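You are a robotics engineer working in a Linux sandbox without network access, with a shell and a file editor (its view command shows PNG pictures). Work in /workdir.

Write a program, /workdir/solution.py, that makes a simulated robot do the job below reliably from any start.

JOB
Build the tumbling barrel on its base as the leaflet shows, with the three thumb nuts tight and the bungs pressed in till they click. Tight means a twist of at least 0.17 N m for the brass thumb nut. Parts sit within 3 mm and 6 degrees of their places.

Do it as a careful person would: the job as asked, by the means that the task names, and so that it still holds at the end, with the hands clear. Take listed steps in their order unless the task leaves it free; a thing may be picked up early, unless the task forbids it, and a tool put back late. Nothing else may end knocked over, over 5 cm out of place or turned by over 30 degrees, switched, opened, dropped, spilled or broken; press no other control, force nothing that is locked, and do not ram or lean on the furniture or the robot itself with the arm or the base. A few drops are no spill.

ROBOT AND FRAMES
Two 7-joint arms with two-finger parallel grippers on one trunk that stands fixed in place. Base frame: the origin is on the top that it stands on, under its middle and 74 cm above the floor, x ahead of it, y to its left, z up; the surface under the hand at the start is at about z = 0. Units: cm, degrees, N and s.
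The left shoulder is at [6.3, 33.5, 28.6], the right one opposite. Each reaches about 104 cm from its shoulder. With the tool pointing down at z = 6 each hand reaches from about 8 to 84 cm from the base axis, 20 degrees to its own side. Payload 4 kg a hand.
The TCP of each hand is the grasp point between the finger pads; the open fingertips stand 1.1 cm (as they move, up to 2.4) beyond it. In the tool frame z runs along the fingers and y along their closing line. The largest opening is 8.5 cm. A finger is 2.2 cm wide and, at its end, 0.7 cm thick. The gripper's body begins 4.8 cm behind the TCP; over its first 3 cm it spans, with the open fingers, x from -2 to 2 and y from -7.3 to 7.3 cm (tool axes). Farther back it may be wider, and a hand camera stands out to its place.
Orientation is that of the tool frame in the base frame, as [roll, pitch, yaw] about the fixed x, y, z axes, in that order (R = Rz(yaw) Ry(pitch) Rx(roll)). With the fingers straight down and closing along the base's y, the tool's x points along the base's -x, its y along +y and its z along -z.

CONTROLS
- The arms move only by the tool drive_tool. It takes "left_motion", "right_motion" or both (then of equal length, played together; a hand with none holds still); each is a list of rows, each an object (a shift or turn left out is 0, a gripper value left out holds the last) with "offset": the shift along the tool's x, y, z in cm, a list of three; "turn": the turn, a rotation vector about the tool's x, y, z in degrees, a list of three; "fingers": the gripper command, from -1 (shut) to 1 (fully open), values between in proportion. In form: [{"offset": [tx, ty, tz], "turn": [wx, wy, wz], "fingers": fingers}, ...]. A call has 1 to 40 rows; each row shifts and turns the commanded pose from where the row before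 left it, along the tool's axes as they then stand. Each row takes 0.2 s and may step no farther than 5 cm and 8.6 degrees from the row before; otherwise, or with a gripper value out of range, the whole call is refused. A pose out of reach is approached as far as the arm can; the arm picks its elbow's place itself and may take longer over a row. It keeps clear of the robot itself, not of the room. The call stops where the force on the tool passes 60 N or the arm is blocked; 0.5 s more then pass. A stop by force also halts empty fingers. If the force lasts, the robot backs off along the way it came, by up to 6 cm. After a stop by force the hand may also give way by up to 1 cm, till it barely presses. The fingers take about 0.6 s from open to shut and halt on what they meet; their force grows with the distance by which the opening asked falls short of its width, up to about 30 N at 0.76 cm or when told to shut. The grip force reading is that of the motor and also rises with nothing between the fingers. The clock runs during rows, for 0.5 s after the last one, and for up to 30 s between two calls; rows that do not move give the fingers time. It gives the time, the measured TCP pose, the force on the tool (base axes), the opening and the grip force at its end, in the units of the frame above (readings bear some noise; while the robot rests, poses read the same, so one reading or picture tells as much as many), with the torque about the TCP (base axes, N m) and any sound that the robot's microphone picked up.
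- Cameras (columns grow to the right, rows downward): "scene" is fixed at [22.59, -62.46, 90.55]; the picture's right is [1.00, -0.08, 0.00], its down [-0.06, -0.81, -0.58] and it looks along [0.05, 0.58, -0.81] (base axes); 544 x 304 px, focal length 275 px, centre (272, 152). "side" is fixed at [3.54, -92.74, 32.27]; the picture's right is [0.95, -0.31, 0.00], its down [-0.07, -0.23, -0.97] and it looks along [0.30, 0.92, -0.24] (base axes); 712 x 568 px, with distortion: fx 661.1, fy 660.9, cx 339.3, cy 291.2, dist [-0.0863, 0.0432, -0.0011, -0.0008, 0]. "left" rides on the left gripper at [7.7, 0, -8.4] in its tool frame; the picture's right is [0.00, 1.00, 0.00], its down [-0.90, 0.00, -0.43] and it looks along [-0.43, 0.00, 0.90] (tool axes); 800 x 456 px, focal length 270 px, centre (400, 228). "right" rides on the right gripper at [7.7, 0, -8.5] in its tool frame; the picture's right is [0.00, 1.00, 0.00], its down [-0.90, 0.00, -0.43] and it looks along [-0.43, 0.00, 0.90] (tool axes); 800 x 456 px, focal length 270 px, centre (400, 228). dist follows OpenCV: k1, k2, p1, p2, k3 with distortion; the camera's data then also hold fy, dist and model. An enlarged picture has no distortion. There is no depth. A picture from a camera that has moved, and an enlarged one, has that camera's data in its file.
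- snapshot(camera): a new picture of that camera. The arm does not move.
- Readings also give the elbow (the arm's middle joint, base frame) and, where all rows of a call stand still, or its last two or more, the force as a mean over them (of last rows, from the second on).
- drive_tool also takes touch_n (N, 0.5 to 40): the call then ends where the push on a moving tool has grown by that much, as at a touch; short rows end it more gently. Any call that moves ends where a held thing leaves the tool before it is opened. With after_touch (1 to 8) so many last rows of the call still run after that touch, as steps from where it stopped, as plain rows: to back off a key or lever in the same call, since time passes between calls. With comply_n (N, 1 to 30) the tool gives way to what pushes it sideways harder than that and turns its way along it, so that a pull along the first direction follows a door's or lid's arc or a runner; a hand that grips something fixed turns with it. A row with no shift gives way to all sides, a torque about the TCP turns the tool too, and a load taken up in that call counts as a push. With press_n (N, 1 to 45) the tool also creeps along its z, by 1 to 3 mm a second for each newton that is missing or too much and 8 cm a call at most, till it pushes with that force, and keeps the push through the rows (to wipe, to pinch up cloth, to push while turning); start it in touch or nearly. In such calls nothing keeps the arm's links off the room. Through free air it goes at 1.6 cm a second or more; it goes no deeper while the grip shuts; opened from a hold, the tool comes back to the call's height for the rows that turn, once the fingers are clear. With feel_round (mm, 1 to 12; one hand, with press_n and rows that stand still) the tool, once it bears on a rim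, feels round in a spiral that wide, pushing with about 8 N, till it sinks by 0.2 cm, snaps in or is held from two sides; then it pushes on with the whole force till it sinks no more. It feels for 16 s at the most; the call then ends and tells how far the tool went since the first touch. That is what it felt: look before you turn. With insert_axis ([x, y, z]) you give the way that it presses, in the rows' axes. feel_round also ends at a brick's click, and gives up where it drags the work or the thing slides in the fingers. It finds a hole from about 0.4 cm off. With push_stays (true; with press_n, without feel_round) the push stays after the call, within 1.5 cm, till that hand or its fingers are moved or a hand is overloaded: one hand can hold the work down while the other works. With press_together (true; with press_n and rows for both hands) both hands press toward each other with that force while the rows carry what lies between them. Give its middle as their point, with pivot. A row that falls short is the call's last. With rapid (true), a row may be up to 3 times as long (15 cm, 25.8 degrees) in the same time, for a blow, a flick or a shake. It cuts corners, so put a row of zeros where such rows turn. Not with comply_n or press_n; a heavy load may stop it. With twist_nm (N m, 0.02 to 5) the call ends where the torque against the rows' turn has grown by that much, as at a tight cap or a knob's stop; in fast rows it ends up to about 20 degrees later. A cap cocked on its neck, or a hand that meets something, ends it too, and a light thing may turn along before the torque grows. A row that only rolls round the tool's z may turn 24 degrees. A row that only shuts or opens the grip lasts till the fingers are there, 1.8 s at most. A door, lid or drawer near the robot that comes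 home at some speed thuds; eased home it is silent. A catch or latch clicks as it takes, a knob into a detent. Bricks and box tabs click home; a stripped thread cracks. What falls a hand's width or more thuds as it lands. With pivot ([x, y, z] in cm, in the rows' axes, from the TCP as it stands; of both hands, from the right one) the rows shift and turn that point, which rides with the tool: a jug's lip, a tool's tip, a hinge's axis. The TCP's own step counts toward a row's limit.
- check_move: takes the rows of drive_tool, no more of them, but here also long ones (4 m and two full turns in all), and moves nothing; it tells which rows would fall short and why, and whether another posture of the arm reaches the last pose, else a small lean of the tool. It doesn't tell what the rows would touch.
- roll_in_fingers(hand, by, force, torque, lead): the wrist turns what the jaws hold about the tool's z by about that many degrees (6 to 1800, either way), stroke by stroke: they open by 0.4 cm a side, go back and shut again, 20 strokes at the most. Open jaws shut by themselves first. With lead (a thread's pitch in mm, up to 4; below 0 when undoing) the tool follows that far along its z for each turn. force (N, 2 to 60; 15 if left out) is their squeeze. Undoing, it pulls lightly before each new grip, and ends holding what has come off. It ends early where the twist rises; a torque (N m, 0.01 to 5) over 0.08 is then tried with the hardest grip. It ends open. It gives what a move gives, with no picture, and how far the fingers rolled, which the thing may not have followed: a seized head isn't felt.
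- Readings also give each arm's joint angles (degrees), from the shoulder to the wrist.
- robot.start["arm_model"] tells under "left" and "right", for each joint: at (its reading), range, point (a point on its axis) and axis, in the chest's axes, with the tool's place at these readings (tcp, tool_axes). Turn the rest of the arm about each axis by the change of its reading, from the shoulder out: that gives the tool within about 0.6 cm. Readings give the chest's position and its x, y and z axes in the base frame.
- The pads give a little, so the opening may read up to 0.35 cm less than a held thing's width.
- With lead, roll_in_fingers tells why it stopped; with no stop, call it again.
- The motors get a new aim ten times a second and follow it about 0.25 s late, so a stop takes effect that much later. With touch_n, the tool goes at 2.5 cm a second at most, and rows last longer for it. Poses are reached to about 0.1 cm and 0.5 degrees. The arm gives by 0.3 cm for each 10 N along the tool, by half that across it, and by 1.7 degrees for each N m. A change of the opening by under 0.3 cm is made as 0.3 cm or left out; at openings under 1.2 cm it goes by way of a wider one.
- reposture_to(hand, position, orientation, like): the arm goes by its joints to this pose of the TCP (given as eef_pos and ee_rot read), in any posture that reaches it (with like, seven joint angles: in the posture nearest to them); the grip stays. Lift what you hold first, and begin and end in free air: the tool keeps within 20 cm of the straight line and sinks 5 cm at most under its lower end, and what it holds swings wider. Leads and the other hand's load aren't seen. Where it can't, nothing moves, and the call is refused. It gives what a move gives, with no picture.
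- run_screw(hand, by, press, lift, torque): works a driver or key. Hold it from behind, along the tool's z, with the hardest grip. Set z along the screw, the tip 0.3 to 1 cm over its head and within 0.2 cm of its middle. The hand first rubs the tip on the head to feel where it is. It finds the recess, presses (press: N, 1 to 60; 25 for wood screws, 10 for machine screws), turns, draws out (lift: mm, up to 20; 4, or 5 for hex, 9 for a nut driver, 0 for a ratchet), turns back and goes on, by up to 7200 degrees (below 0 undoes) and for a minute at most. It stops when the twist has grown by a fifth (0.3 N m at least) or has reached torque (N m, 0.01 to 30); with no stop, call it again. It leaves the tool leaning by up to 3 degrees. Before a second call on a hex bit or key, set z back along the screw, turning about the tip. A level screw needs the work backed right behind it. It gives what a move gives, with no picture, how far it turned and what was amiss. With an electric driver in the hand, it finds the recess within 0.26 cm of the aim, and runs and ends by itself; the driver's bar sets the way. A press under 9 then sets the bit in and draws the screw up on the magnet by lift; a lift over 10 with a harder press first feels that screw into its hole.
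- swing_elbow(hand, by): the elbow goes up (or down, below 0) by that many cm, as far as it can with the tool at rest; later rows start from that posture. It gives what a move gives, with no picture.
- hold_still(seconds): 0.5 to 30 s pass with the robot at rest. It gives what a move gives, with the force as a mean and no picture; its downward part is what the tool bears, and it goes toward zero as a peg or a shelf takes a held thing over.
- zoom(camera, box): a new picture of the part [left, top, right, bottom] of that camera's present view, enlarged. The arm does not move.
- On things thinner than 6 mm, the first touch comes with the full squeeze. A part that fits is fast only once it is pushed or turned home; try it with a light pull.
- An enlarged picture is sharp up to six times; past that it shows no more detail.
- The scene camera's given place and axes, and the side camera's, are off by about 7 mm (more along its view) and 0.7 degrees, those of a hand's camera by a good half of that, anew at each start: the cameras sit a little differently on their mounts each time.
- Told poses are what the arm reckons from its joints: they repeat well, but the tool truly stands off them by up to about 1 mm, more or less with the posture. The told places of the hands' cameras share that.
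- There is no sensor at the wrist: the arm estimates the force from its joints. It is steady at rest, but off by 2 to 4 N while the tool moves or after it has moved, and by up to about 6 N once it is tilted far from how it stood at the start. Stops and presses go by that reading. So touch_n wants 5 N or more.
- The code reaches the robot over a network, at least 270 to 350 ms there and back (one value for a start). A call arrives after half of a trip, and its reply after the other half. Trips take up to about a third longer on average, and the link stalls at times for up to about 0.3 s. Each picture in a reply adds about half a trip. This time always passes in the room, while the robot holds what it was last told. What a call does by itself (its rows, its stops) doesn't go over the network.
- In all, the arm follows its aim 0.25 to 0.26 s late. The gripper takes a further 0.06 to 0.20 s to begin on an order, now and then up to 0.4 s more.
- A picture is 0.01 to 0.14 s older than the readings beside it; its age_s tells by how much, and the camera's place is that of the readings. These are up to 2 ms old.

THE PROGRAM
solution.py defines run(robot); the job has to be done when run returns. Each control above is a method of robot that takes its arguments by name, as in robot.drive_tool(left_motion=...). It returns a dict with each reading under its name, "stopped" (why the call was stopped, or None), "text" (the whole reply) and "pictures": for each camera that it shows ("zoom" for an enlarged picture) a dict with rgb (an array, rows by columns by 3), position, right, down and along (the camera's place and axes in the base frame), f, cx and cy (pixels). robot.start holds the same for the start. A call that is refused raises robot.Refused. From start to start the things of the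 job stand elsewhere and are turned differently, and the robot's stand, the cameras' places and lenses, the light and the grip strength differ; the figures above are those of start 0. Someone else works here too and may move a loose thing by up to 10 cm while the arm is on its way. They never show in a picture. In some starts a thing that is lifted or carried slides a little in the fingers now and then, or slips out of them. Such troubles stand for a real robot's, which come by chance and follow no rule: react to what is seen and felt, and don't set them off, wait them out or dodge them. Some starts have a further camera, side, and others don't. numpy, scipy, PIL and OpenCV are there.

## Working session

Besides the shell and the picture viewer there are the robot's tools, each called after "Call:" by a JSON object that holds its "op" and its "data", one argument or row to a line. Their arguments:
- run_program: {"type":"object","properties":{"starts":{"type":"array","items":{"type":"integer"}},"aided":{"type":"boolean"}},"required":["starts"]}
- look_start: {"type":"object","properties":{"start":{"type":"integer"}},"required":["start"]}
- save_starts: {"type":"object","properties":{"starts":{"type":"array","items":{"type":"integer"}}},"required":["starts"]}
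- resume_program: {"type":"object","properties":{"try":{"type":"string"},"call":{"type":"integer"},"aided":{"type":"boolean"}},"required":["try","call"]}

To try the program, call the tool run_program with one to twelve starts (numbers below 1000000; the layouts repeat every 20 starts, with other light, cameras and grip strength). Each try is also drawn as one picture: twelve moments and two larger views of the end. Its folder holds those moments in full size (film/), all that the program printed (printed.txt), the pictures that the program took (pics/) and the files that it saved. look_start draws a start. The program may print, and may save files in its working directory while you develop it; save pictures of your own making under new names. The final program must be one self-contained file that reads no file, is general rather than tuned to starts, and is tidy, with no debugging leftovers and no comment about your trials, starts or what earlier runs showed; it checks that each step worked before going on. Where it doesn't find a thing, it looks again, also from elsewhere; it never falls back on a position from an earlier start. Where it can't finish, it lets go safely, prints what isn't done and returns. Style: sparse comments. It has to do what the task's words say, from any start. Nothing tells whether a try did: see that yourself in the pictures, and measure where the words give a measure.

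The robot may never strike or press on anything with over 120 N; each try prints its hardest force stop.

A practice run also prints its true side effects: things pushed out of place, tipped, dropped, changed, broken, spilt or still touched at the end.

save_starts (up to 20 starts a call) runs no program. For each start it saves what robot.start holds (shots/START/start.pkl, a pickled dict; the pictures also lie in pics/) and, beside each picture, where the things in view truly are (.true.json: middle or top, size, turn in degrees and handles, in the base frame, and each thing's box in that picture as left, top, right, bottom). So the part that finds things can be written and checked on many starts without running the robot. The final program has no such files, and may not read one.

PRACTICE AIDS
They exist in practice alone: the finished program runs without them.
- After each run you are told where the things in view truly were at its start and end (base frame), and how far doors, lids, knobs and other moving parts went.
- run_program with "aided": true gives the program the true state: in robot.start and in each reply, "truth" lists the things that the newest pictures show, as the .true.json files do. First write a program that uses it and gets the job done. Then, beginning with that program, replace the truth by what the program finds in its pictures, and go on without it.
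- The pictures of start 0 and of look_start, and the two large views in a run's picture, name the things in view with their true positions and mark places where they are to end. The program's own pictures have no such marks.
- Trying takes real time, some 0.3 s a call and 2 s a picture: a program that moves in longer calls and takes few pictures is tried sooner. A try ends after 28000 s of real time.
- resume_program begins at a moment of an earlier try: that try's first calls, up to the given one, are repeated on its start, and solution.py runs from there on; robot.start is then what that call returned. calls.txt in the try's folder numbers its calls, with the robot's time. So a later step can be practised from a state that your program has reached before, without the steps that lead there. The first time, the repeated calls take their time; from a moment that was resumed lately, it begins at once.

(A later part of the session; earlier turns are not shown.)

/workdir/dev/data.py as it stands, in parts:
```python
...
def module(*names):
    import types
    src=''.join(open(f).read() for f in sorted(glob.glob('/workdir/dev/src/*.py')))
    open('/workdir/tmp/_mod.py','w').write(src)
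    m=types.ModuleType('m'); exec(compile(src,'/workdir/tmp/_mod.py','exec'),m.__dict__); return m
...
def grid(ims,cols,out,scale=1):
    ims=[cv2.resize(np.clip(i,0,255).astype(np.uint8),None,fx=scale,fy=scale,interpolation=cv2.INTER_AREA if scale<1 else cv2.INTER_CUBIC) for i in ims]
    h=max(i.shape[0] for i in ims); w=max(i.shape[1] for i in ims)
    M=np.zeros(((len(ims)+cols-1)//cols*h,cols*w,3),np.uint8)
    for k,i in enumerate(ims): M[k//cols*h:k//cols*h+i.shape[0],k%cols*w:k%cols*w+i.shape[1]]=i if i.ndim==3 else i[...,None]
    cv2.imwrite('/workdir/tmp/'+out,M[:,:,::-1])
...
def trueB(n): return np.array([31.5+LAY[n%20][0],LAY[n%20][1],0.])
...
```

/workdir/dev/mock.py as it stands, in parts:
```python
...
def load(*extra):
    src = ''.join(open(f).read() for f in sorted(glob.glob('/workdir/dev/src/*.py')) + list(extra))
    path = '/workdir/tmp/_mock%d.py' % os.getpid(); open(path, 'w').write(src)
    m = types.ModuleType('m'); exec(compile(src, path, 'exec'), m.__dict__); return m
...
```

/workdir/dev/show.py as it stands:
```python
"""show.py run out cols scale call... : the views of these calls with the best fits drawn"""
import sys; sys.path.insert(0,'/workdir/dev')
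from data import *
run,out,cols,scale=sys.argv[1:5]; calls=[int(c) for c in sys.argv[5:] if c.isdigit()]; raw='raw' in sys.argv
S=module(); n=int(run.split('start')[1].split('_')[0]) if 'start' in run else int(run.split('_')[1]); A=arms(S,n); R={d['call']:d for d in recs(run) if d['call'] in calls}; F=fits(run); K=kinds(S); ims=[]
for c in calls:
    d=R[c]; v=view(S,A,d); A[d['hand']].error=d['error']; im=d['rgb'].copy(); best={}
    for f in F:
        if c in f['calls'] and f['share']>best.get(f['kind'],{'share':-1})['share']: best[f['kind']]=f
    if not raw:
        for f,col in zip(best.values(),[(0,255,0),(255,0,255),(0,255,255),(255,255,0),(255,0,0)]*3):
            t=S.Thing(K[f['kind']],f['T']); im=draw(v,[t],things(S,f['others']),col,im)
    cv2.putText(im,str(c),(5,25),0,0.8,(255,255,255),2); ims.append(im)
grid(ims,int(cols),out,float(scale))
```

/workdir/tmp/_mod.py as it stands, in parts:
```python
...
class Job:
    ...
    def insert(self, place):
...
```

View /workdir/tmp/a.png

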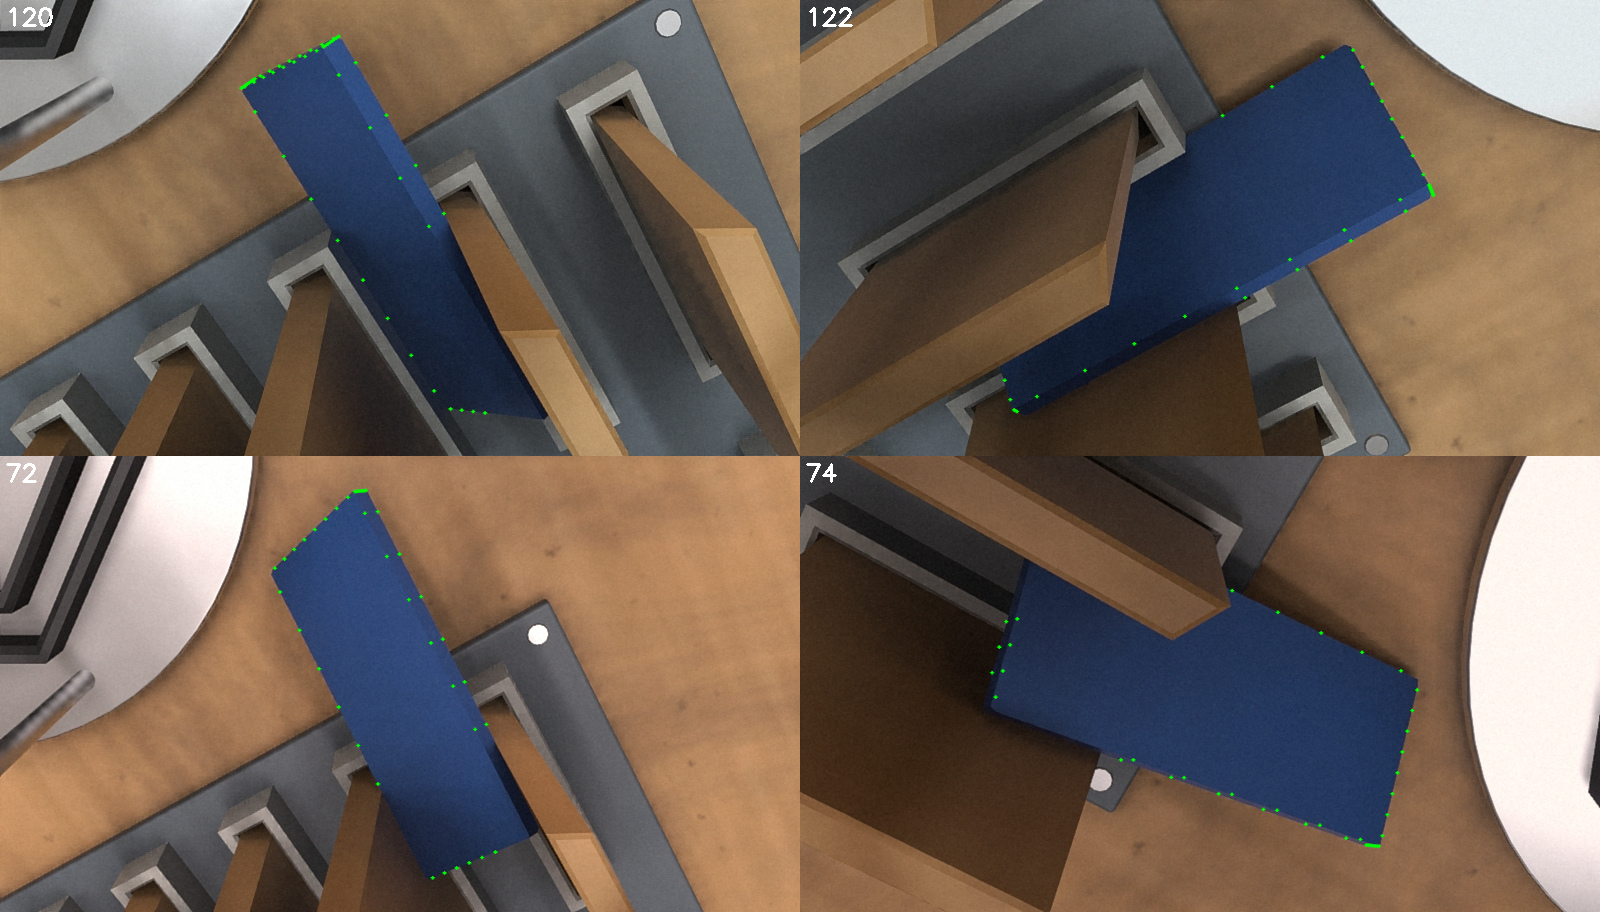

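```bash
cd /workdir && for d in runs/0[12]*_start* runs/030_start* runs/031*; do if [ -f $d/log.txt ] && grep -q 'left the tool' $d/log.txt && ! grep -q DROPPED $d/log.txt; then echo "== $d"; grep -B1 'left the tool' $d/log.txt | cut -c1-200 | sed 's/F \[.*op/op/'; fi; done 2>/dev/null | head -120
```

```text
== runs/016_start43
TRUTH lifted stave off [ 0.01  0.08 -0.03] tilt 0 yaw -90.0 [41.6, 7.9, 20.9] 
  #90 132 r drive 6  [ 37.37 -10.13  26.71] [-179.8    0.    89.8] opped in row 6 (right hand): the held thing left the too
--
TRUTH lifted tube off [-0.15  0.11  2.11] tilt 1 yaw -90.0 [31.5, 24.3, 18.7] BAD
  #220 339 r drive 15  [30.93  4.55 25.76] [-179.8   -0.1   84.4] opped in row 7 (right hand): the held thing left the tool; the commanded
== runs/016_start48
TRUTH lifted vane off [ 0.01  0.09 -0.01] tilt 0 yaw -90.0 [26.1, 17.5, 20.7] 
  #47 70 r drive 17  [28.97 -7.22 25.88] [-179.6    0.3  -24.4] opped in row 16 (right hand): the held thing left the tool;
--
  #57 84 r drive 3  [21.5  17.48 13.63] [179.9   0.   90.1] op 0.0 q [ 61  41 -21  83  16  59   5] 
  #58 85 r drive 3  [21.5  17.42 15.86] [179.9   0.   90.2] opped in row 1 (right hand): the held thing left the tool; the commanded pose 
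== runs/017_start43
TRUTH gripped stave off [-0.04  0.02 -0.04] tilt 0 yaw -90.0 [29.5, 8.0, 5.6] 
  #136 204 r drive 3  [29.52  8.1  14.48] [-180.     0.3   90.2] opped in row 3 (right hand): the held thing left the tool; the commanded pose is
== runs/017_start48
TRUTH gripped stave off [-0.11 -0.03  0.04] tilt 0 yaw -90.0 [33.5, 8.0, 5.6] 
  #117 168 r drive 3  [33.46  7.93 14.54] [-179.8    0.   -89.6] opped in row 3 (right hand): the held thing left the tool; the com
== runs/017_start52
TRUTH gripped stave off [ 0.02 -0.06 -0.01] tilt 1 yaw -90.0 [42.5, 8.0, 5.6] 
  #100 145 r drive 3  [42.54  7.97 14.58] [180.   -0.2  89.8] opped in row 3 (right hand): the held thing left the tool; the commanded pos
== runs/017_start53
TRUTH lifted stave off [0.   0.01 1.17] tilt 0 yaw -90.0 [30.5, 28.0, 19.5] BAD
  #163 254 l drive 17  [33.82  5.56 26.7 ] [179.9   0.3 -26.6] opped in row 16 (left hand): the held thing left the tool; t
== runs/019_start0
  #26 53 r drive 3  [30.56 27.4  24.21] [179.9   0.2  90.2] op 0.48 q [69 54  4 34 -3 93 23] 
  #27 57 r drive 32  [ 52.18 -30.42  32.13] [-179.9   -0.2   25.7] opped in row 20 (right hand): the held thing left the tool; the co
--
  #44 87 r drive 3  [41.58 18.03 26.67] [-179.9    0.    90. ] op 0.81 q [55 47 -1 42  0 91 35] 
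  #45 92 r drive 27  [ 32.86 -53.66  35.51] [-179.6   -0.3  -14.7] opped in row 25 (right hand): the held thing left the tool; the
== runs/024_start60
> insert [2.8  4.85 0.8 ] yaw -30.0 lean 0.0 cpu 28
  #154 312 r drive 12  [37.34 17.45 28.13] [-179.8    0.    93.5] opped in row 4 (right hand): the held thing left the tool
== runs/030_start60
> insert [-3.12 -1.8  10.9 ] yaw -150.0 lean 0.0 cpu 82
  #530 1613 r drive 18  [ 41.52 -17.82  21.9 ] [179.7  -0.3 -29.7] opped in row 12 (right hand): the held thing left the to
== runs/030_start72
> put_down  cpu 37
  #251 493 l drive 27  [60.6  25.44 24.9 ] [179.2  75.1  88.9] opped in row 27 (left hand): the held thing left the tool; 
== runs/030_start76
> insert [-0.   -3.24  0.8 ] yaw -90.0 lean 0.0 cpu 15
  #103 220 l drive 13  [21.14 17.05 27.35] [179.9   9.7 -89.8] opped in row 5 (left hand): the held thing left the tool; the commanded pos
```

```bash
cd /workdir && python3 dev/show.py 032_start87 a.png 3 0.66 127 129 131 133 135 137 139 141 175; grep ALL runs/032_start87/log.txt | cut -c1-900
```

```text
ALL [('stave', [26.5, -2.0, 5.6], 0), ('stave', [30.5, -2.0, 5.6], 0), ('stave', [34.5, -2.0, 5.6], 0), ('stave', [38.9, -2.0, 5.6], 5), ('stave', [42.5, -2.0, 5.6], 0), ('stave', [64.6, -53.9, 5.0], 0), (' vane', [33.7, -18.4, 5.7], 0), (' vane', [39.3, -18.4, 5.7], 0), (' vane', [36.8, -3.2, 2.3], 90), (' axle', [36.5, -20.0, 7.8], 180), (' tube', [29.5, 14.4, 5.6], 0), (' tube', [36.5, 14.4, 5.6], 0), (' tube', [43.5, 14.4, 5.6], 0), ('plate', [25.6, -44.6, 1.9], 0), ('b nut', [53.2, -53.4, 0.8], 0), (' bung', [49.3, -31.0, 1.4], 14)]
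```

View /workdir/tmp/a.png

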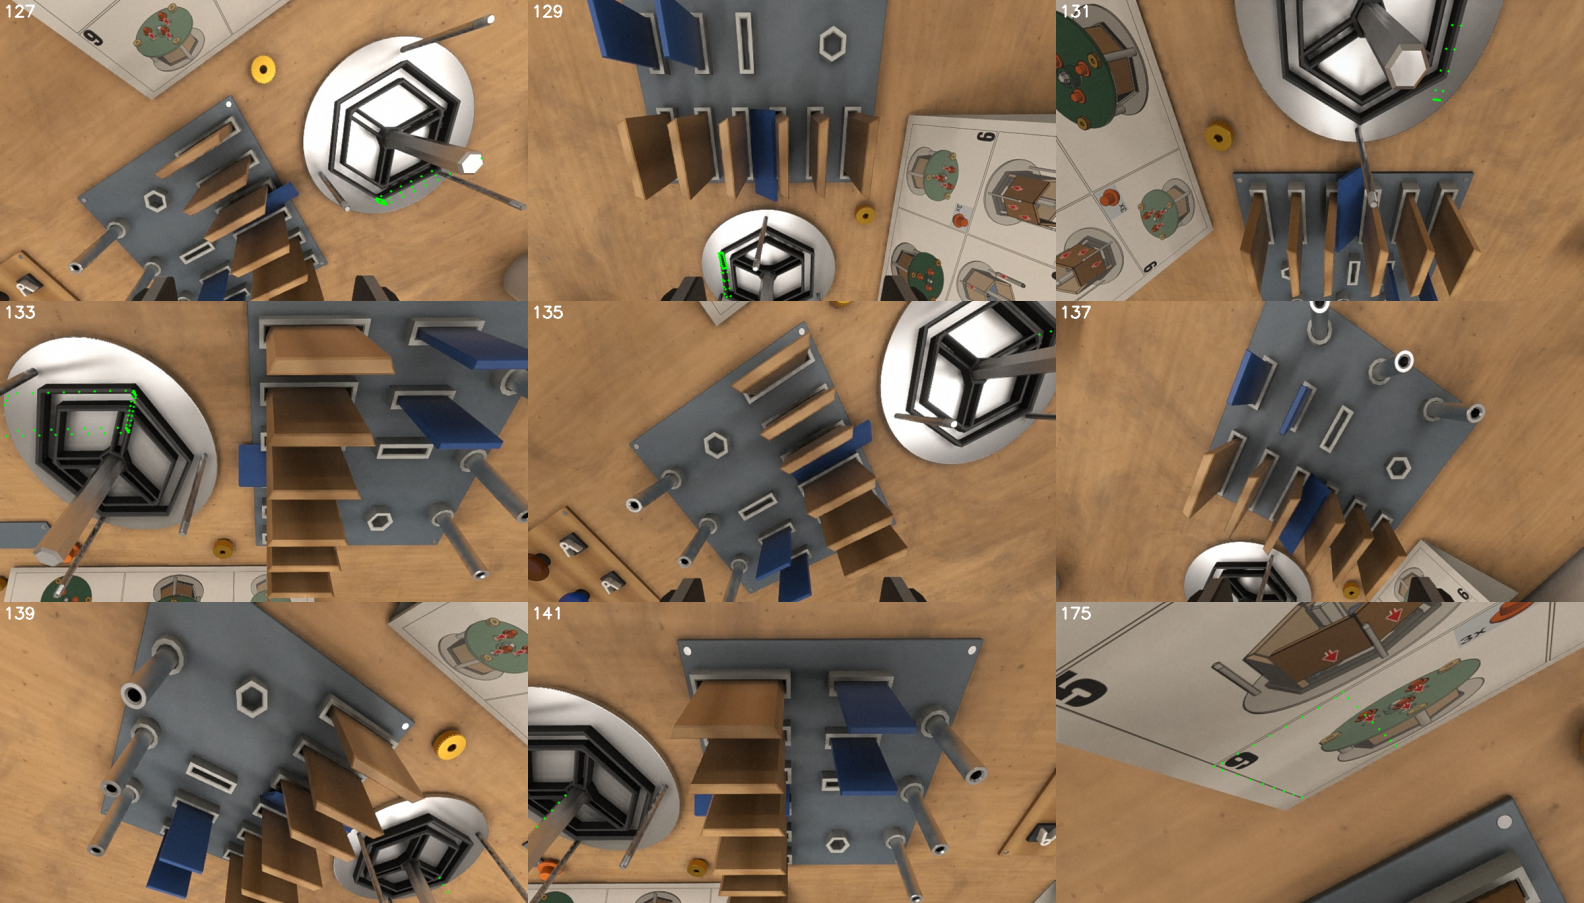

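```bash
cd /workdir && python3 - <<'EOF'
import cv2,numpy as np,glob
ims=[]
for n in (7,0,2,13,16,9):
    ims.append(cv2.imread(f'shots/{n}/pics/000_scene.png') if glob.glob(f'shots/{n}/pics/000_scene.png') else cv2.imread(sorted(glob.glob(f'shots/{n}/pics/*scene*.png'))[0]))
cv2.imwrite('tmp/a.png',np.vstack([np.hstack(ims[:3]),np.hstack(ims[3:])]))
EOF
ls runs/032_start87/film
```

```text
00_0s.png
01_50s.png
02_90s.png
03_138s.png
04_198s.png
05_286s.png
06_376s.png
07_532s.png
08_742s.png
09_920s.png
10_1080s.png
11_1215s.png
```

View /workdir/tmp/a.png

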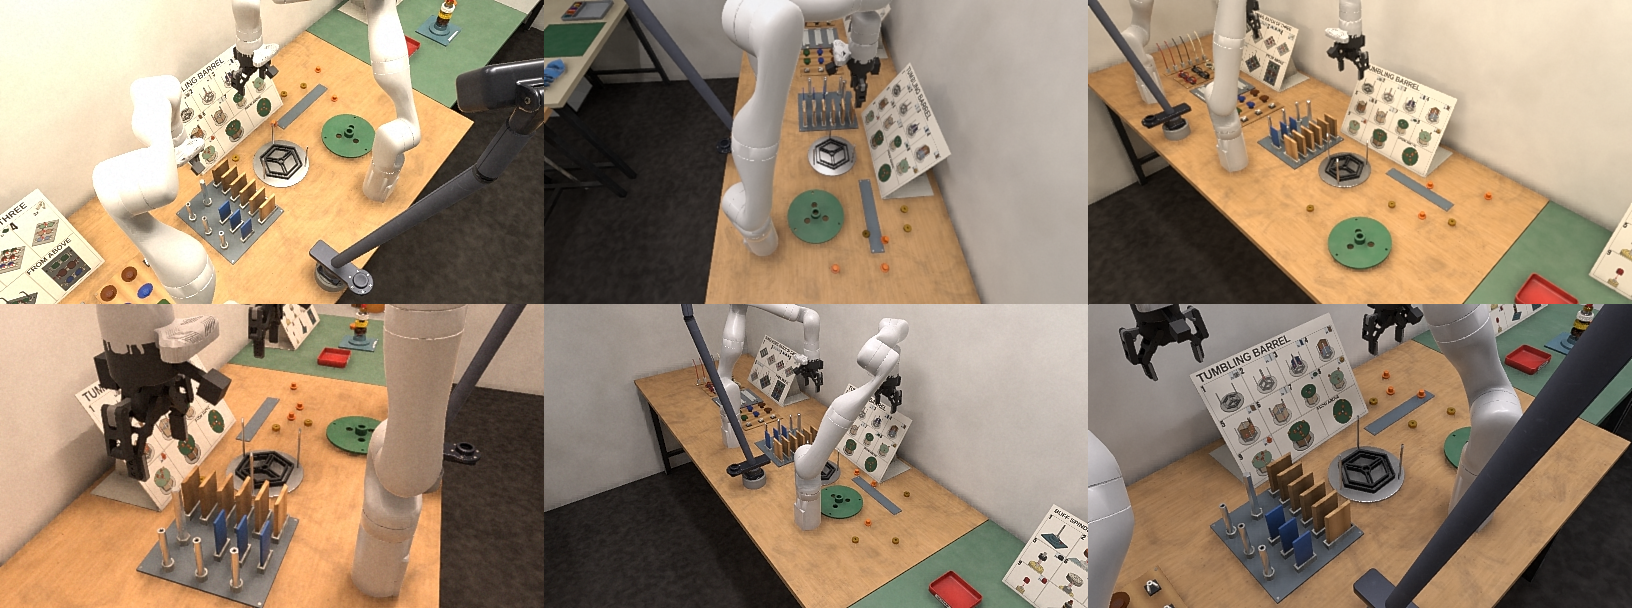

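```bash
cd /workdir && grep -v '^  #' runs/032_start80/log.txt | cut -c1-190 | sed -n 348,356p; grep -v '^  #' runs/032_start86/log.txt | cut -c1-190 | tail -22 | grep -v 'fit \|watch'; grep -v '^  #' runs/032_start88/log.txt | cut -c1-190 | grep  'DROPPED\|!!!\|=====\|> restage\|> take\|> search\|best.*examine' | head -60
```

```text
> search plate [31.19 -0.01  4.  ] cpu 100
> examine plate [25.71 -6.6  11.6 ] yaw 0.0 lean 0.0 cpu 100
    best [465, 467] examine plate 0.14 [0.15 0.11 0.12 0.14 0.13 0.14 0.12] [24.73 -6.06 -0.01] yaw 73.7 lean 0.0 moved [ -0.98   0.55 -11.61] 
    best [465, 467] examine plate 0.22 [0.22 0.13 0.13 0.16 0.14 0.14 0.16 0.11] [25.92 -6.31  4.99] yaw -7.7 lean 20.3 moved [-0.27 -0.    1.52] ERR [ 0.12  1.73 -1.83] tilt 56
    best [465, 467, 469] examine plate 0.12 [0.14 0.12 0.11 0.12 0.12 0.11 0.11] [27.28 -5.75 -0.  ] yaw 51.5 lean 0.0 moved [  1.57   0.86 -11.6 ] 
    best [465, 467, 469] examine plate 0.19 [0.19 0.12 0.14 0.16 0.16 0.15 0.15 0.11] [25.91 -6.31  4.6 ] yaw -7.7 lean 16.3 moved [-0.27  0.09  1.14] ERR [ 0.15  1.86 -2.17] tilt 56
    best [465, 467, 469, 471] examine plate 0.12 [0.14 0.12 0.12 0.11 0.12 0.11 0.12] [26.84 -6.57 -0.  ] yaw -7.6 lean 0.0 moved [  1.13   0.03 -11.6 ] 
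    best [465, 467, 469, 471] examine plate 0.18 [0.18 0.13 0.15 0.16 0.13 0.15 0.14 0.13] [25.9  -6.29  4.87] yaw -7.7 lean 18.1 moved [-0.06  0.5  -0.48] ERR [ 0.1   1.82 -1.93] tilt 56
  -> examine False cpu 125
> fasten [-3.12 -1.8  10.9 ] yaw 0.0 lean 0.0 cpu 141
> fasten [-3.12 -1.8  10.9 ] yaw 0.0 lean 0.0 cpu 142
> check bung [-3.12 -1.8  10.9 ] yaw 0.0 lean 0.0 cpu 142
    best [613] check plate 0.71 [0.71 0.71] [36.46 -9.9   9.99] yaw 119.0 lean 0.0 moved [-0.02  0.01  0.01] ERR [ 0.06  0.   -0.01] tilt 0
===== mount bung [ 3.12 -1.8  10.9 ] yaw -30.0 lean 0.0 cpu 142
> examine bung [ 56.73 -32.1    1.44] yaw -36.3 lean 102.4 cpu 142
    best [617, 619] examine bung 0.70 [0.7  0.44 0.44 0.38 0.4 ] [ 56.72 -32.12   1.42] yaw -35.4 lean 102.1 moved [-0.02 -0.02 -0.02] ERR [-0.01 -0.04 -0.13] tilt 101
  -> examine True cpu 143
> restage bung [ 56.72 -32.12   1.42] yaw -36.2 lean 102.1 [ 39.55 -11.75  10.9 ] yaw -31.0 lean 0.0 cpu 143
  -> restage False cpu 145
!!! mount Trouble no bung is within reach
ALL [('stave', [39.2, -14.9, 5.8], 0), ('stave', [33.6, -14.8, 5.8], 0), ('stave', [30.9, -9.9, 5.8], 180), ('stave', [33.7, -5.1, 5.8], 0), ('stave', [39.2, -5.1, 5.8], 0), ('stave', [42.0,
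===== mount axle [0.  0.  0.8] yaw 0.0 lean 0.0 cpu 9
> take axle [39.07 17.51  0.55] yaw 90.1 lean 0.0 left [-0.   -0.   10.93] yaw 180.0 lean 180.0  cpu 9
DROPPED axle row 2 of 12
!!! insert Setback it slipped out of the fingers
> search axle [38.81  7.47  4.  ] cpu 10
    best [51, 53] examine axle 0.58 [0.58 0.58] [33.51 15.71  1.32] yaw 135.8 lean 90.1 moved [ 0.02 -0.03 -0.02] ERR [ 0.09  0.02 -0.09] tilt 90
> restage axle [43.28 25.74  1.3 ] yaw -44.2 lean 89.9 [31.56 -9.98  0.8 ] yaw -0.1 lean 0.0 cpu 16
> take axle [43.28 25.74  1.3 ] yaw -44.2 lean 89.9 left [-0.01  1.73  0.29] yaw -90.0 lean 45.0   cpu 17
  -> restage True cpu 20
    best [74, 76] examine axle 0.68 [0.68 0.68] [59.46 24.11 13.84] yaw -179.7 lean 179.9 moved [-0.1   0.1  -0.08] ERR [ 0.07  0.01 -0.16] tilt 180
> take axle [59.48 24.1  -0.16] yaw 0.3 lean 0.1 left [-0.    0.   10.93] yaw 60.0 lean 180.0  cpu 21
===== mount vane [2.81 1.62 0.8 ] yaw 30.0 lean 0.0 cpu 24
> take vane [26.07 17.5   0.55] yaw 90.1 lean 0.0 left [-0.25 -0.    8.53] yaw 180.0 lean 170.0  cpu 24
===== mount vane [-2.81  1.62  0.8 ] yaw 150.0 lean 0.0 cpu 28
> take vane [21.57 17.49  0.55] yaw 90.1 lean 0.0 left [-0.25 -0.    8.53] yaw 180.0 lean 170.0  cpu 28
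DROPPED vane row 10 of 21
!!! insert Setback it slipped out of the fingers
> search vane [26.99  2.35  4.  ] cpu 29
> search vane [31.58 12.01  3.95] cpu 32
    best [145, 147] examine vane 0.47 [0.47 0.38] [52.49  1.19  9.5 ] yaw -90.9 lean 151.5 moved [-0.15  0.02 -0.3 ] 
    best [145, 147, 149] examine vane 0.34 [0.34 0.37] [52.52  1.25  9.61] yaw -91.2 lean 151.8 moved [-0.13  0.08 -0.19] 
    best [145, 147, 149, 151] examine vane 0.33 [0.33 0.  ] [52.49  1.24  9.47] yaw -91.2 lean 151.7 moved [-0.15  0.07 -0.34] 
> search vane [31.6  -9.99  3.96] cpu 38
> search vane [ 7.58 11.98  3.95] cpu 42
    best [169, 171] examine vane 0.31 [0.15 0.31] [23.63 11.97  1.8 ] yaw 0.1 lean 90.8 moved [0.73 0.02 0.06] 
    best [169, 171, 173] examine vane 0.26 [0.26 0.23] [22.69 11.99  0.99] yaw 0.4 lean 87.6 moved [-0.21  0.05 -0.75] 
    best [169, 171, 173, 175] examine vane 0.26 [0.26 0.22] [22.68 11.99  0.99] yaw 0.5 lean 86.9 moved [-0.22  0.04 -0.74] 
> search vane [  7.6  -10.02   3.96] cpu 48
    best [186, 188] examine vane 0.75 [0.75 0.75] [ 13.09 -11.75   0.19] yaw 141.4 lean 90.0 moved [-0.04  0.05  0.09] ERR [ 0.03  0.02 -0.11] tilt 90
> restage vane [  6.98 -19.41   0.19] yaw -38.6 lean 90.0 [28.77 -8.35  0.8 ] yaw 150.0 lean 0.0 cpu 54
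> take vane [  6.98 -19.41   0.19] yaw -38.6 lean 90.0 left [ 0.   -2.42  8.84] yaw -90.0 lean 105.0   cpu 55
  -> restage True cpu 58
    best [206, 208] examine vane 0.14 [0.08 0.14] [55.52 25.57  1.19] yaw 173.5 lean 7.0 moved [-0.77  0.94 -0.14] 
    best [206, 208, 211] examine vane 0.12 [0.08 0.12] [55.61 24.49  1.08] yaw 175.5 lean 9.0 moved [-0.68 -0.13 -0.24] 
    best [206, 208, 211, 213] examine vane 0.10 [0.1  0.12] [55.9  24.28  1.63] yaw 178.1 lean 3.9 moved [-0.39 -0.34  0.31] 
> search vane [56.17 24.55  6.22] cpu 60
    best [224, 226] examine vane 0.67 [0.67 0.67] [57.69 24.78  1.96] yaw -136.6 lean 90.2 moved [-0.    0.02  0.08] ERR [ 0.07  0.08 -0.06] tilt 90
> restage vane [67.25 22.59  1.93] yaw 43.4 lean 89.8 [28.77 -8.35  0.8 ] yaw 150.0 lean 0.0 cpu 65
> take vane [67.25 22.59  1.93] yaw 43.4 lean 89.8 left [1.35 0.   8.87] yaw -0.0 lean 105.0   cpu 66
  -> restage True cpu 68
    best [243, 245] examine vane 0.34 [0.34 0.35] [59.8  23.79  3.83] yaw 90.1 lean 1.8 moved [-0.02 -0.28 -0.23] ERR [ 0.07 -0.06  3.83] tilt 180
    best [243, 245, 247] examine vane 0.34 [0.34 0.33] [59.8 24.   3.7] yaw 90.1 lean 0.3 moved [-0.02 -0.07 -0.37] ERR [ 0.07 -0.01  3.7 ] tilt 180
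    best [243, 245, 247, 249] examine vane 0.32 [0.32 0.31] [59.79 23.98  3.66] yaw 90.0 lean 0.2 moved [-0.03 -0.09 -0.4 ] ERR [ 0.08 -0.    3.66] tilt 180
> search vane [59.71 24.04  8.96] cpu 70
    best [259, 261] examine vane 0.32 [0.32 0.28] [42.75 41.45  1.15] yaw -92.5 lean 87.5 moved [-0.03  0.03 -0.15] 
    best [259, 261, 263] examine vane 0.28 [0.27 0.28] [42.77 41.69  0.41] yaw -90.7 lean 87.6 moved [-0.    0.27 -0.89] 
    best [259, 261, 263, 265] examine vane 0.31 [0.31 0.22] [42.71 41.55  1.19] yaw -89.8 lean 90.0 moved [-0.07  0.13 -0.1 ] 
> search vane [55.56 30.03  3.94] cpu 76
    best [275, 277] examine vane 0.78 [0.78 0.75] [59.8  23.99 -0.17] yaw -90.3 lean 0.2 moved [-0.04 -0.   -0.13] ERR [ 0.09 -0.02 -0.17] tilt 180
> take vane [59.8  23.99 -0.17] yaw -90.3 lean 0.2 left [-0.   -0.    8.43] yaw 180.0 lean 180.0  cpu 82
===== mount vane [-0.   -3.24  0.8 ] yaw -90.0 lean 0.0 cpu 85
> take vane [30.57 17.5   0.55] yaw 90.1 lean 0.0 left [-0.   -0.    8.43] yaw 180.0 lean 180.0  cpu 85
DROPPED vane row 10 of 14
!!! insert Setback it slipped out of the fingers
> search vane [ 31.63 -14.02   4.  ] cpu 86
    best [318, 320] examine vane 0.60 [0.6  0.61] [42.2   3.1   0.34] yaw -2.2 lean 87.0 moved [-0.06 -0.06  0.05] ERR [ 0.03  0.11 -0.1 ] tilt 93
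> restage vane [42.2   3.1   0.34] yaw -2.2 lean 87.0 [ 31.63 -13.25   0.8 ] yaw -89.9 lean 0.0 cpu 91
> take vane [42.2   3.1   0.34] yaw -2.2 lean 87.0 left [-0.11  2.18  2.28] yaw 90.0 lean 135.0   cpu 93
  -> restage True cpu 95
    best [337, 339] examine vane 0.10 [0.05 0.1 ] [14.16 -3.44  3.76] yaw -160.4 lean 5.3 moved [-1.42  0.66 -0.01] 
```

```bash
cd /workdir && awk '/^> take vane \[67.25/{f=1} f{print} /^> examine/{if(f)exit}' runs/032_start88/log.txt | cut -c1-230; grep -n 'N\b.*stop\|force' runs/032_start88/log.txt | cut -c1-260 | head -12; grep -B6 '!!! take Setback the arm was held' runs/032_start87/log.txt | cut -c1-260
```

```text
> take vane [67.25 22.59  1.93] yaw 43.4 lean 89.8 left [1.35 0.   8.87] yaw -0.0 lean 105.0   cpu 66
  #228 604 l drive 20  [58.62 24.57  8.77] [179.8 -14.6 -13.1] F [-1.5  0.3  0. ] op 1.6 q [  6  36  -2 103   0  26   5] ['hardest press of base, trunk or arm so far: 69 N'] 
    fit [229] take vane 0.86 [67.3  22.59  1.93] yaw 39.1 lean 89.8 moved [ 0.05 -0.    0.  ] ERR [ 0.12  0.06 -0.05] tilt 90
  #230 608 l drive 12 {'touch_n': 10} [58.63 24.51  3.3 ] [179.8 -14.6 -12.5] F [-2.5 -2.5  0.5] op 1.6 q [  7  43  -2 104   0  18   4] ['hardest press of base, trunk or arm so far: 69 N'] 
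    fit [231] take vane 0.86 [67.32 22.59  1.93] yaw 38.0 lean 89.7 moved [0.02 0.   0.  ] ERR [ 0.14  0.06 -0.05] tilt 90
  #232 610 l drive 1  [58.64 24.51  3.32] [179.8 -14.6 -12.5] F [-2.5 -2.5  0.5] op 0.48 q [  7  42  -2 104   0  18   4] ['hardest press of base, trunk or arm so far: 69 N'] 
  #233 612 l drive 4  [58.56 24.53  5.79] [179.8 -14.6 -12.5] F [-1.7 -0.5 -0.3] op 0.48 q [  7  40  -2 104   0  22   4] ['hardest press of base, trunk or arm so far: 69 N'] 
> put_down  cpu 67
  #234 617 l drive 20  [59.6  25.4  13.99] [-179.9   74.9   90.1] F [2.6 1.2 1. ] op 0.48 q [-30  66 -15  75 -53  84 -41] ['the left wrist leant on something, up to 16 N', 'hardest press of base, trunk or arm so far: 69 N'] 
    best [235] put_down vane 0.84 [0.84 0.6  0.6 ] [59.62 24.22  5.03] yaw 90.0 lean 0.4 moved [ 0.02  0.13 -0.08] ERR [ 0.02  0.09 -0.17] tilt 180
  #236 620 l drive 10 {'touch_n': 6} [59.58 25.3  13.2 ] [176.1  75.   85.9] F [2.1 2.5 0.8] op 0.48 q [-30  67 -15  75 -53  84 -39] ['the left wrist leant on something, up to 68 N', 'hardest press of base, trunk or arm so far: 69
    best [237] put_down vane 0.81 [0.81 0.81 0.5 ] [59.76 23.93  4.36] yaw 89.7 lean 1.1 moved [ 0.02 -0.03  0.  ] ERR [ 0.06 -0.06 -0.05] tilt 179
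  #238 623 l drive 11 {'touch_n': 6} [59.62 25.36 12.99] [175.6  74.5  85.5] F [2.6 1.8 1.1] op 0.48 q [-30  67 -15  75 -53  83 -39] ['the left wrist leant on something, up to 68 N', 'hardest press of base, trunk or arm so far: 69
  #239 624 l drive 1  [59.61 25.36 12.97] [175.6  74.5  85.5] F [2.5 1.8 1.2] op 1.2 q [-30  67 -15  75 -53  83 -39] ['the left wrist leant on something, up to 14 N', 'hardest press of base, trunk or arm so far: 69 N'] 
  #240 626 l drive 2  [59.7  25.38 14.85] [175.6  74.4  85.5] F [3.1 1.9 1.9] op 1.2 q [-30  65 -15  76 -53  84 -40] ['the left wrist leant on something, up to 14 N', 'hardest press of base, trunk or arm so far: 69 N'] 
  #241 627 l drive 2  [59.67 25.34 21.92] [175.6  74.3  85.5] F [2.  0.5 0.9] op 1.2 q [-31  58 -16  76 -54  87 -46] ['hardest press of base, trunk or arm so far: 69 N'] 
  -> restage True cpu 68
> examine vane [59.82 24.07  4.06] yaw 89.7 lean 1.3 cpu 68
69:  #67 174 l drive 4 {'touch_n': 6} [59.57 25.78 13.65] [179.1 -45.  -89.4] F [-0.2 -1.3  1.7] op 1.85 q [-39  59 -47  80  -6  59 101] ['stopped in row 4 (left hand): the force on the tool changed by as much as was asked; the commanded pose now li'] stopped 
103:  #92 226 l drive 7 {'touch_n': 10} [ 31.57 -10.01  11.65] [180.    0.1   0.5] F [-1.3  1.2  1. ] op 1.6 q [ 75  39  26  92 -20  54 -43] ['stopped in row 7 (left hand): the force on the tool changed by as much as was asked; the commanded pose now li'] stop
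138:  #113 267 l drive 10 {'touch_n': 8} [34.7  -8.15  9.26] [-180.    10.7   30.1] F [-1.4  0.   1.7] op 0.52 q [ 63  42  24  91 -32  57 -55] ['stopped in row 3 (left hand): the force on the tool changed by as much as was asked; the commanded pose now li'] st
231:  #201 525 l drive 7 {'touch_n': 6} [56.09 26.95 10.27] [174.5  74.1  84.6] F [2.1 1.7 0.4] op 4.0 q [-25  66   2  82 -62  90 -27] ['the left wrist leant on something, up to 70 N', 'hardest press of base, trunk or arm so far: 69 N', 'stopped in row 7 (left
269:  #236 620 l drive 10 {'touch_n': 6} [59.58 25.3  13.2 ] [176.1  75.   85.9] F [2.1 2.5 0.8] op 0.48 q [-30  67 -15  75 -53  84 -39] ['the left wrist leant on something, up to 68 N', 'hardest press of base, trunk or arm so far: 69 N', 'stopped in row 7 (le
271:  #238 623 l drive 11 {'touch_n': 6} [59.62 25.36 12.99] [175.6  74.5  85.5] F [2.6 1.8 1.1] op 0.48 q [-30  67 -15  75 -53  83 -39] ['the left wrist leant on something, up to 68 N', 'hardest press of base, trunk or arm so far: 69 N', 'stopped in row 6 (le
331:  #291 786 l drive 7 {'touch_n': 10} [28.81 -8.41  9.02] [179.7   0.1 -29.6] F [-0.3 -0.9  1.5] op 0.48 q [ 49  38 -19  98  16  46 -45] ['hardest press of base, trunk or arm so far: 69 N', 'stopped in row 7 (left hand): the force on the tool changed by as 
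381:  #330 882 l drive 32 {'touch_n': 6} [16.65 -6.    5.9 ] [179.8  44.7 -60.6] F [-2.5  2.5 -0.3] op 4.0 q [ 56  67 -29  66  13  96 -24] ['hardest press of base, trunk or arm so far: 69 N', 'stopped in row 28 (left hand): the force on the tool changed by as 
383:  #332 885 l drive 10 {'touch_n': 6} [16.73 -5.98  6.03] [-179.8   44.9  -60. ] F [-2.5  2.1 -0.8] op 4.0 q [ 57  67 -29  66  13  96 -24] ['hardest press of base, trunk or arm so far: 69 N', 'stopped in row 3 (left hand): the force on the tool changed by a
422:  #368 982 l drive 4 {'touch_n': 6} [ 13.28 -16.01   2.04] [-179.9  -60.2    0.2] F [-1.4 -0.7 -2.8] op 4.0 q [ 100   69  -20   86   71   86 -160] ['hardest press of base, trunk or arm so far: 69 N', 'stopped in row 4 (left hand): the force on the tool cha
449:  #393 1054 l drive 26  [ 21.2  -14.86   8.51] [ 179.   -24.1 -161.3] F [-0.5  0.9  2.7] op 5.08 q [ 23  79 -87  88  59  74  55] ['hardest press of base, trunk or arm so far: 69 N', 'stopped in row 26 (left hand): the force on the tool passed its limit at 
465:  #405 1086 l drive 8 {'touch_n': 10} [ 19.29 -15.49   4.09] [ 179.   -23.  -161.4] F [-2.9  1.3  0.8] op 5.08 q [ 61  48   0  92 -30  50 122] ['hardest press of base, trunk or arm so far: 69 N', 'stopped in row 8 (left hand): the force on the tool changed
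  #65 191 l drive 18  [45.09 10.5  16.24] [179.6   0.   30. ] F [ 0.5 -1.2  1.6] op 8.52 q [ 32  28   3  99  -2  53 -58]  
    best [64, 66] examine axle 0.60 [0.6 0.6] [50.94  6.6   1.46] yaw 56.1 lean 90.2 moved [0.03 0.02 0.03] ERR [0.05 0.03 0.04] tilt 90
  -> examine True cpu 25
> restage axle [39.36 14.46  1.41] yaw -123.9 lean 89.8 [ 36.55 -19.98   0.8 ] yaw 0.1 lean 0.0 cpu 25
> take axle [39.36 14.46  1.41] yaw -123.9 lean 89.8 left [-1.88 -1.09  2.02] yaw 30.0 lean 120.0   cpu 26
  #68 198 l drive 13  [41.31 13.    9.85] [-178.4   27.9  -33.1] F [-2.7  0.   4.8] op 2.84 q [ 25  48 -11  82   9  79  -5] ['stopped in row 13 (left hand): the force on the tool passed its limit at 66 N (the readings are from after the'] stopped in row 13 (le
!!! take Setback the arm was held up
```

```bash
cd /workdir && python3 - <<'EOF'
import json,glob,sys
sys.path.insert(0,'dev')
from data import *
names={}
for n in range(20):
    for f in glob.glob(f'shots/{n}/**/*.true.json',recursive=True):
        d=json.load(open(f)); L=d if isinstance(d,list) else d.get('things',d)
        for t in L:
            p=np.array(t.get('centre',t.get('top',[0,0,0])))-trueB(n)
            names.setdefault(t['name'],[]).append(p.round(1).tolist()+[t.get('size')])
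for k,v in names.items(): print(k,len(v),v[0])
EOF
sed -n 440,470p runs/032_start88/log.txt | cut -c1-330 | sed "s/'hardest press of base, trunk or arm so far: 69 N',\?//"
```

```text
wooden stave 480 [-10.0, 18.0, 5.6, [6.8, 0.8, 10.0]]
blue vane 240 [-10.0, 27.5, 5.5, [4.0, 0.5, 9.8]]
six-sided axle 80 [7.5, 27.5, 7.6, [1.8, 1.6, 14.0]]
spacer tube 240 [-7.0, 34.4, 5.6, [1.4, 1.4, 10.0]]
green end plate 80 [-8.1, -25.3, 1.9, [19.4, 19.4, 3.8]]
brass thumb nut 80 [22.8, -25.1, 0.8, [2.5, 2.5, 1.5]]
orange bung 80 [12.0, -43.7, 1.2, [2.7, 2.7, 2.4]]
  #386 1029 l drive 12  [ 28.48 -16.16  20.23] [179.9  40.1  -0.4] F [-1.2  2.2  2.3] op 8.48 q [ 32  64 -54  49  10  97 -70] [] 
    best [381, 383, 385, 387] search vane 0.65 [0.65 0.65 0.65 0.64 0.62 0.3  0.   0.  ] [ 23.75 -14.     0.96] yaw 108.3 lean 94.8 moved [0.   0.04 0.06] ERR [ 0.12 -0.04 -0.15] tilt 85
> examine vane [ 23.75 -14.     0.96] yaw 108.3 lean 94.8 cpu 112
  #388 1038 l drive 22  [ 19.12 -15.62  13.1 ] [ 179.9    0.2 -150.5] F [-1.4  0.7 -1.5] op 8.48 q [ 39  60 -75  88  59  78  31] [] 
  #390 1044 l drive 22  [ 19.06 -15.61  13.14] [-179.9   -0.1   -0.3] F [-1.7 -2.1  0.4] op 8.48 q [  50   44  -43   88   33   61 -101] [] 
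    best [389, 391] examine vane 0.73 [0.73 0.73] [ 23.66 -13.96   1.09] yaw 108.7 lean 96.0 moved [-0.09  0.04  0.12] ERR [ 0.04 -0.02 -0.12] tilt 85
  -> examine True cpu 113
> restage vane [ 14.42 -17.07   0.07] yaw -71.3 lean 84.0 [ 31.63 -13.25   0.8 ] yaw -89.9 lean 0.0 cpu 113
> take vane [ 14.42 -17.07   0.07] yaw -71.3 lean 84.0 left [-0.01 -1.8   7.42] yaw -90.0 lean 120.0   cpu 115
  #393 1054 l drive 26  [ 21.2  -14.86   8.51] [ 179.   -24.1 -161.3] F [-0.5  0.9  2.7] op 5.08 q [ 23  79 -87  88  59  74  55] [ 'stopped in row 26 (left hand): the force on the tool passed its limit at 60 N (the readings are from after the'] stopped in row 26 (left hand): the
!!! take Setback the arm was held up
!!! restage Setback the arm was held up
  #394 1056 l drive 2  [ 21.2  -14.87  10.49] [ 179.   -24.1 -161.3] F [-0.3 -1.  -0.8] op 5.08 q [ 23  77 -88  87  57  75  55] [] 
  #395 1058 l drive 3  [ 21.25 -14.97  21.9 ] [ 179.   -24.1 -161.3] F [1.1 0.8 1.1] op 5.08 q [ 24  68 -95  79  49  86  55] [] 
  #396 1059 l drive 2  [ 21.26 -14.87  27.02] [ 179.1  -24.1 -161.3] F [-0.2  0.5  0.4] op 5.08 q [ 25  64 -96  74  45  90  56] [] 
  #397 1064 l repos 0  [ 21.24 -14.89  26.92] [ 178.7  -24.1 -161.2] F [0.1 2.7 0.9] op 5.08 q [ 57  32  -1  75 -23  81 108] [] 
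> examine vane [ 14.42 -17.07   0.07] yaw -71.3 lean 84.0 cpu 115
  #398 1067 l drive 6  [ 19.04 -15.55  13.14] [-179.9    0.  -150.1] F [-1.   0.2 -0.8] op 8.48 q [81 36  9 90 -7 54 81] [] 
  #400 1073 l drive 22  [ 19.11 -15.55  13.15] [180.    0.1  -0.3] F [-2.4  0.  -0.4] op 8.48 q [102  42  46  91 -34  61 -46] [] 
    best [399, 401] examine vane 0.69 [0.69 0.69] [ 14.41 -17.12   0.05] yaw -71.3 lean 84.0 moved [-0.01 -0.04 -0.02] ERR [ 0.03 -0.06 -0.14] tilt 85
  -> examine True cpu 116
> restage vane [ 14.41 -17.12   0.05] yaw -71.3 lean 84.0 [ 31.63 -13.25   0.8 ] yaw -89.9 lean 0.0 cpu 116
> take vane [ 14.41 -17.12   0.05] yaw -71.3 lean 84.0 left [-0.01 -2.02  5.64] yaw -90.0 lean 120.0   cpu 117
  #403 1083 l drive 25  [ 19.54 -15.48   6.05] [ 179.1  -24.  -160.7] F [-0.4  1.6  1.2] op 5.08 q [ 61  46   1  92 -31  52 122] [] 
    fit [404] take vane 0.61 [ 14.4  -17.11   0.07] yaw -71.3 lean 83.7 moved [-0.02  0.01  0.02] ERR [ 0.01 -0.05 -0.1 ] tilt 85
  #405 1086 l drive 8 {'touch_n': 10} [ 19.29 -15.49   4.09] [ 179.   -23.  -161.4] F [-2.9  1.3  0.8] op 5.08 q [ 61  48   0  92 -30  50 122] [ 'stopped in row 8 (left hand): the force on the tool changed by as much as was asked; the commanded pose now li'] stopped in row 8 (le
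    fit [406] take vane 0.74 [ 14.39 -17.11   0.09] yaw -71.1 lean 83.5 moved [-0.01 -0.01  0.02] ERR [-0.   -0.04 -0.06] tilt 85
!!! take Setback the fingers met something
!!! restage Setback the fingers met something
  #407 1088 l drive 2  [ 19.53 -15.36   6.01] [ 179.   -23.8 -160.9] F [-0.3  0.2 -0.3] op 5.08 q [ 60  46   0  92 -30  52 122] [] 
  #408 1091 l drive 4  [ 19.51 -15.39  21.86] [ 179.   -23.9 -161. ] F [ 0.2  0.7 -1.5] op 5.08 q [ 62  33   4  82 -26  73 112] [] 
```

```bash
cd /workdir && python3 - <<'EOF'
import sys; sys.path.insert(0,'dev')
from data import *
import pickle
S=module()
# draw rel-frame grid on scene pictures
ims=[]
for n in (2,9,7,13):
    st=pickle.load(open(f'shots/{n}/start.pkl','rb')); p=st['pictures']['scene']; im=cv2.resize(np.array(p['rgb']),None,fx=1.5,fy=1.5,interpolation=cv2.INTER_CUBIC)
    R=np.array([p['right'],p['down'],p['along']]); B=trueB(n)
    def pr(q):
        c=R@(np.array(q)+B-p['position']); 
        return tuple((1.5*(np.array([p['cx'],p['cy']])+p['f']*c[:2]/max(c[2],1e-3))).astype(int).tolist()) if c[2]>1 else None
    def line(a,b,col):
        for s in np.linspace(0,1,30)[:-1]:
            u,v=pr(np.array(a)+(np.array(b)-a)*s),pr(np.array(a)+(np.array(b)-a)*(s+1/29))
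            if u and v: cv2.line(im,u,v,col,1)
    for y in (50,60,70,-65,-75,-85): line([-42,y,0],[38,y,0],(255,0,0) if y in (50,-65) else (0,0,255))
    for x in (0,15): line([x,50,0],[x,110,0],(0,255,255)); line([x,-65,0],[x,-125,0],(0,255,255))
    ims.append(im)
grid(ims,2,'a.png')
EOF
```

```text
(no output)
```

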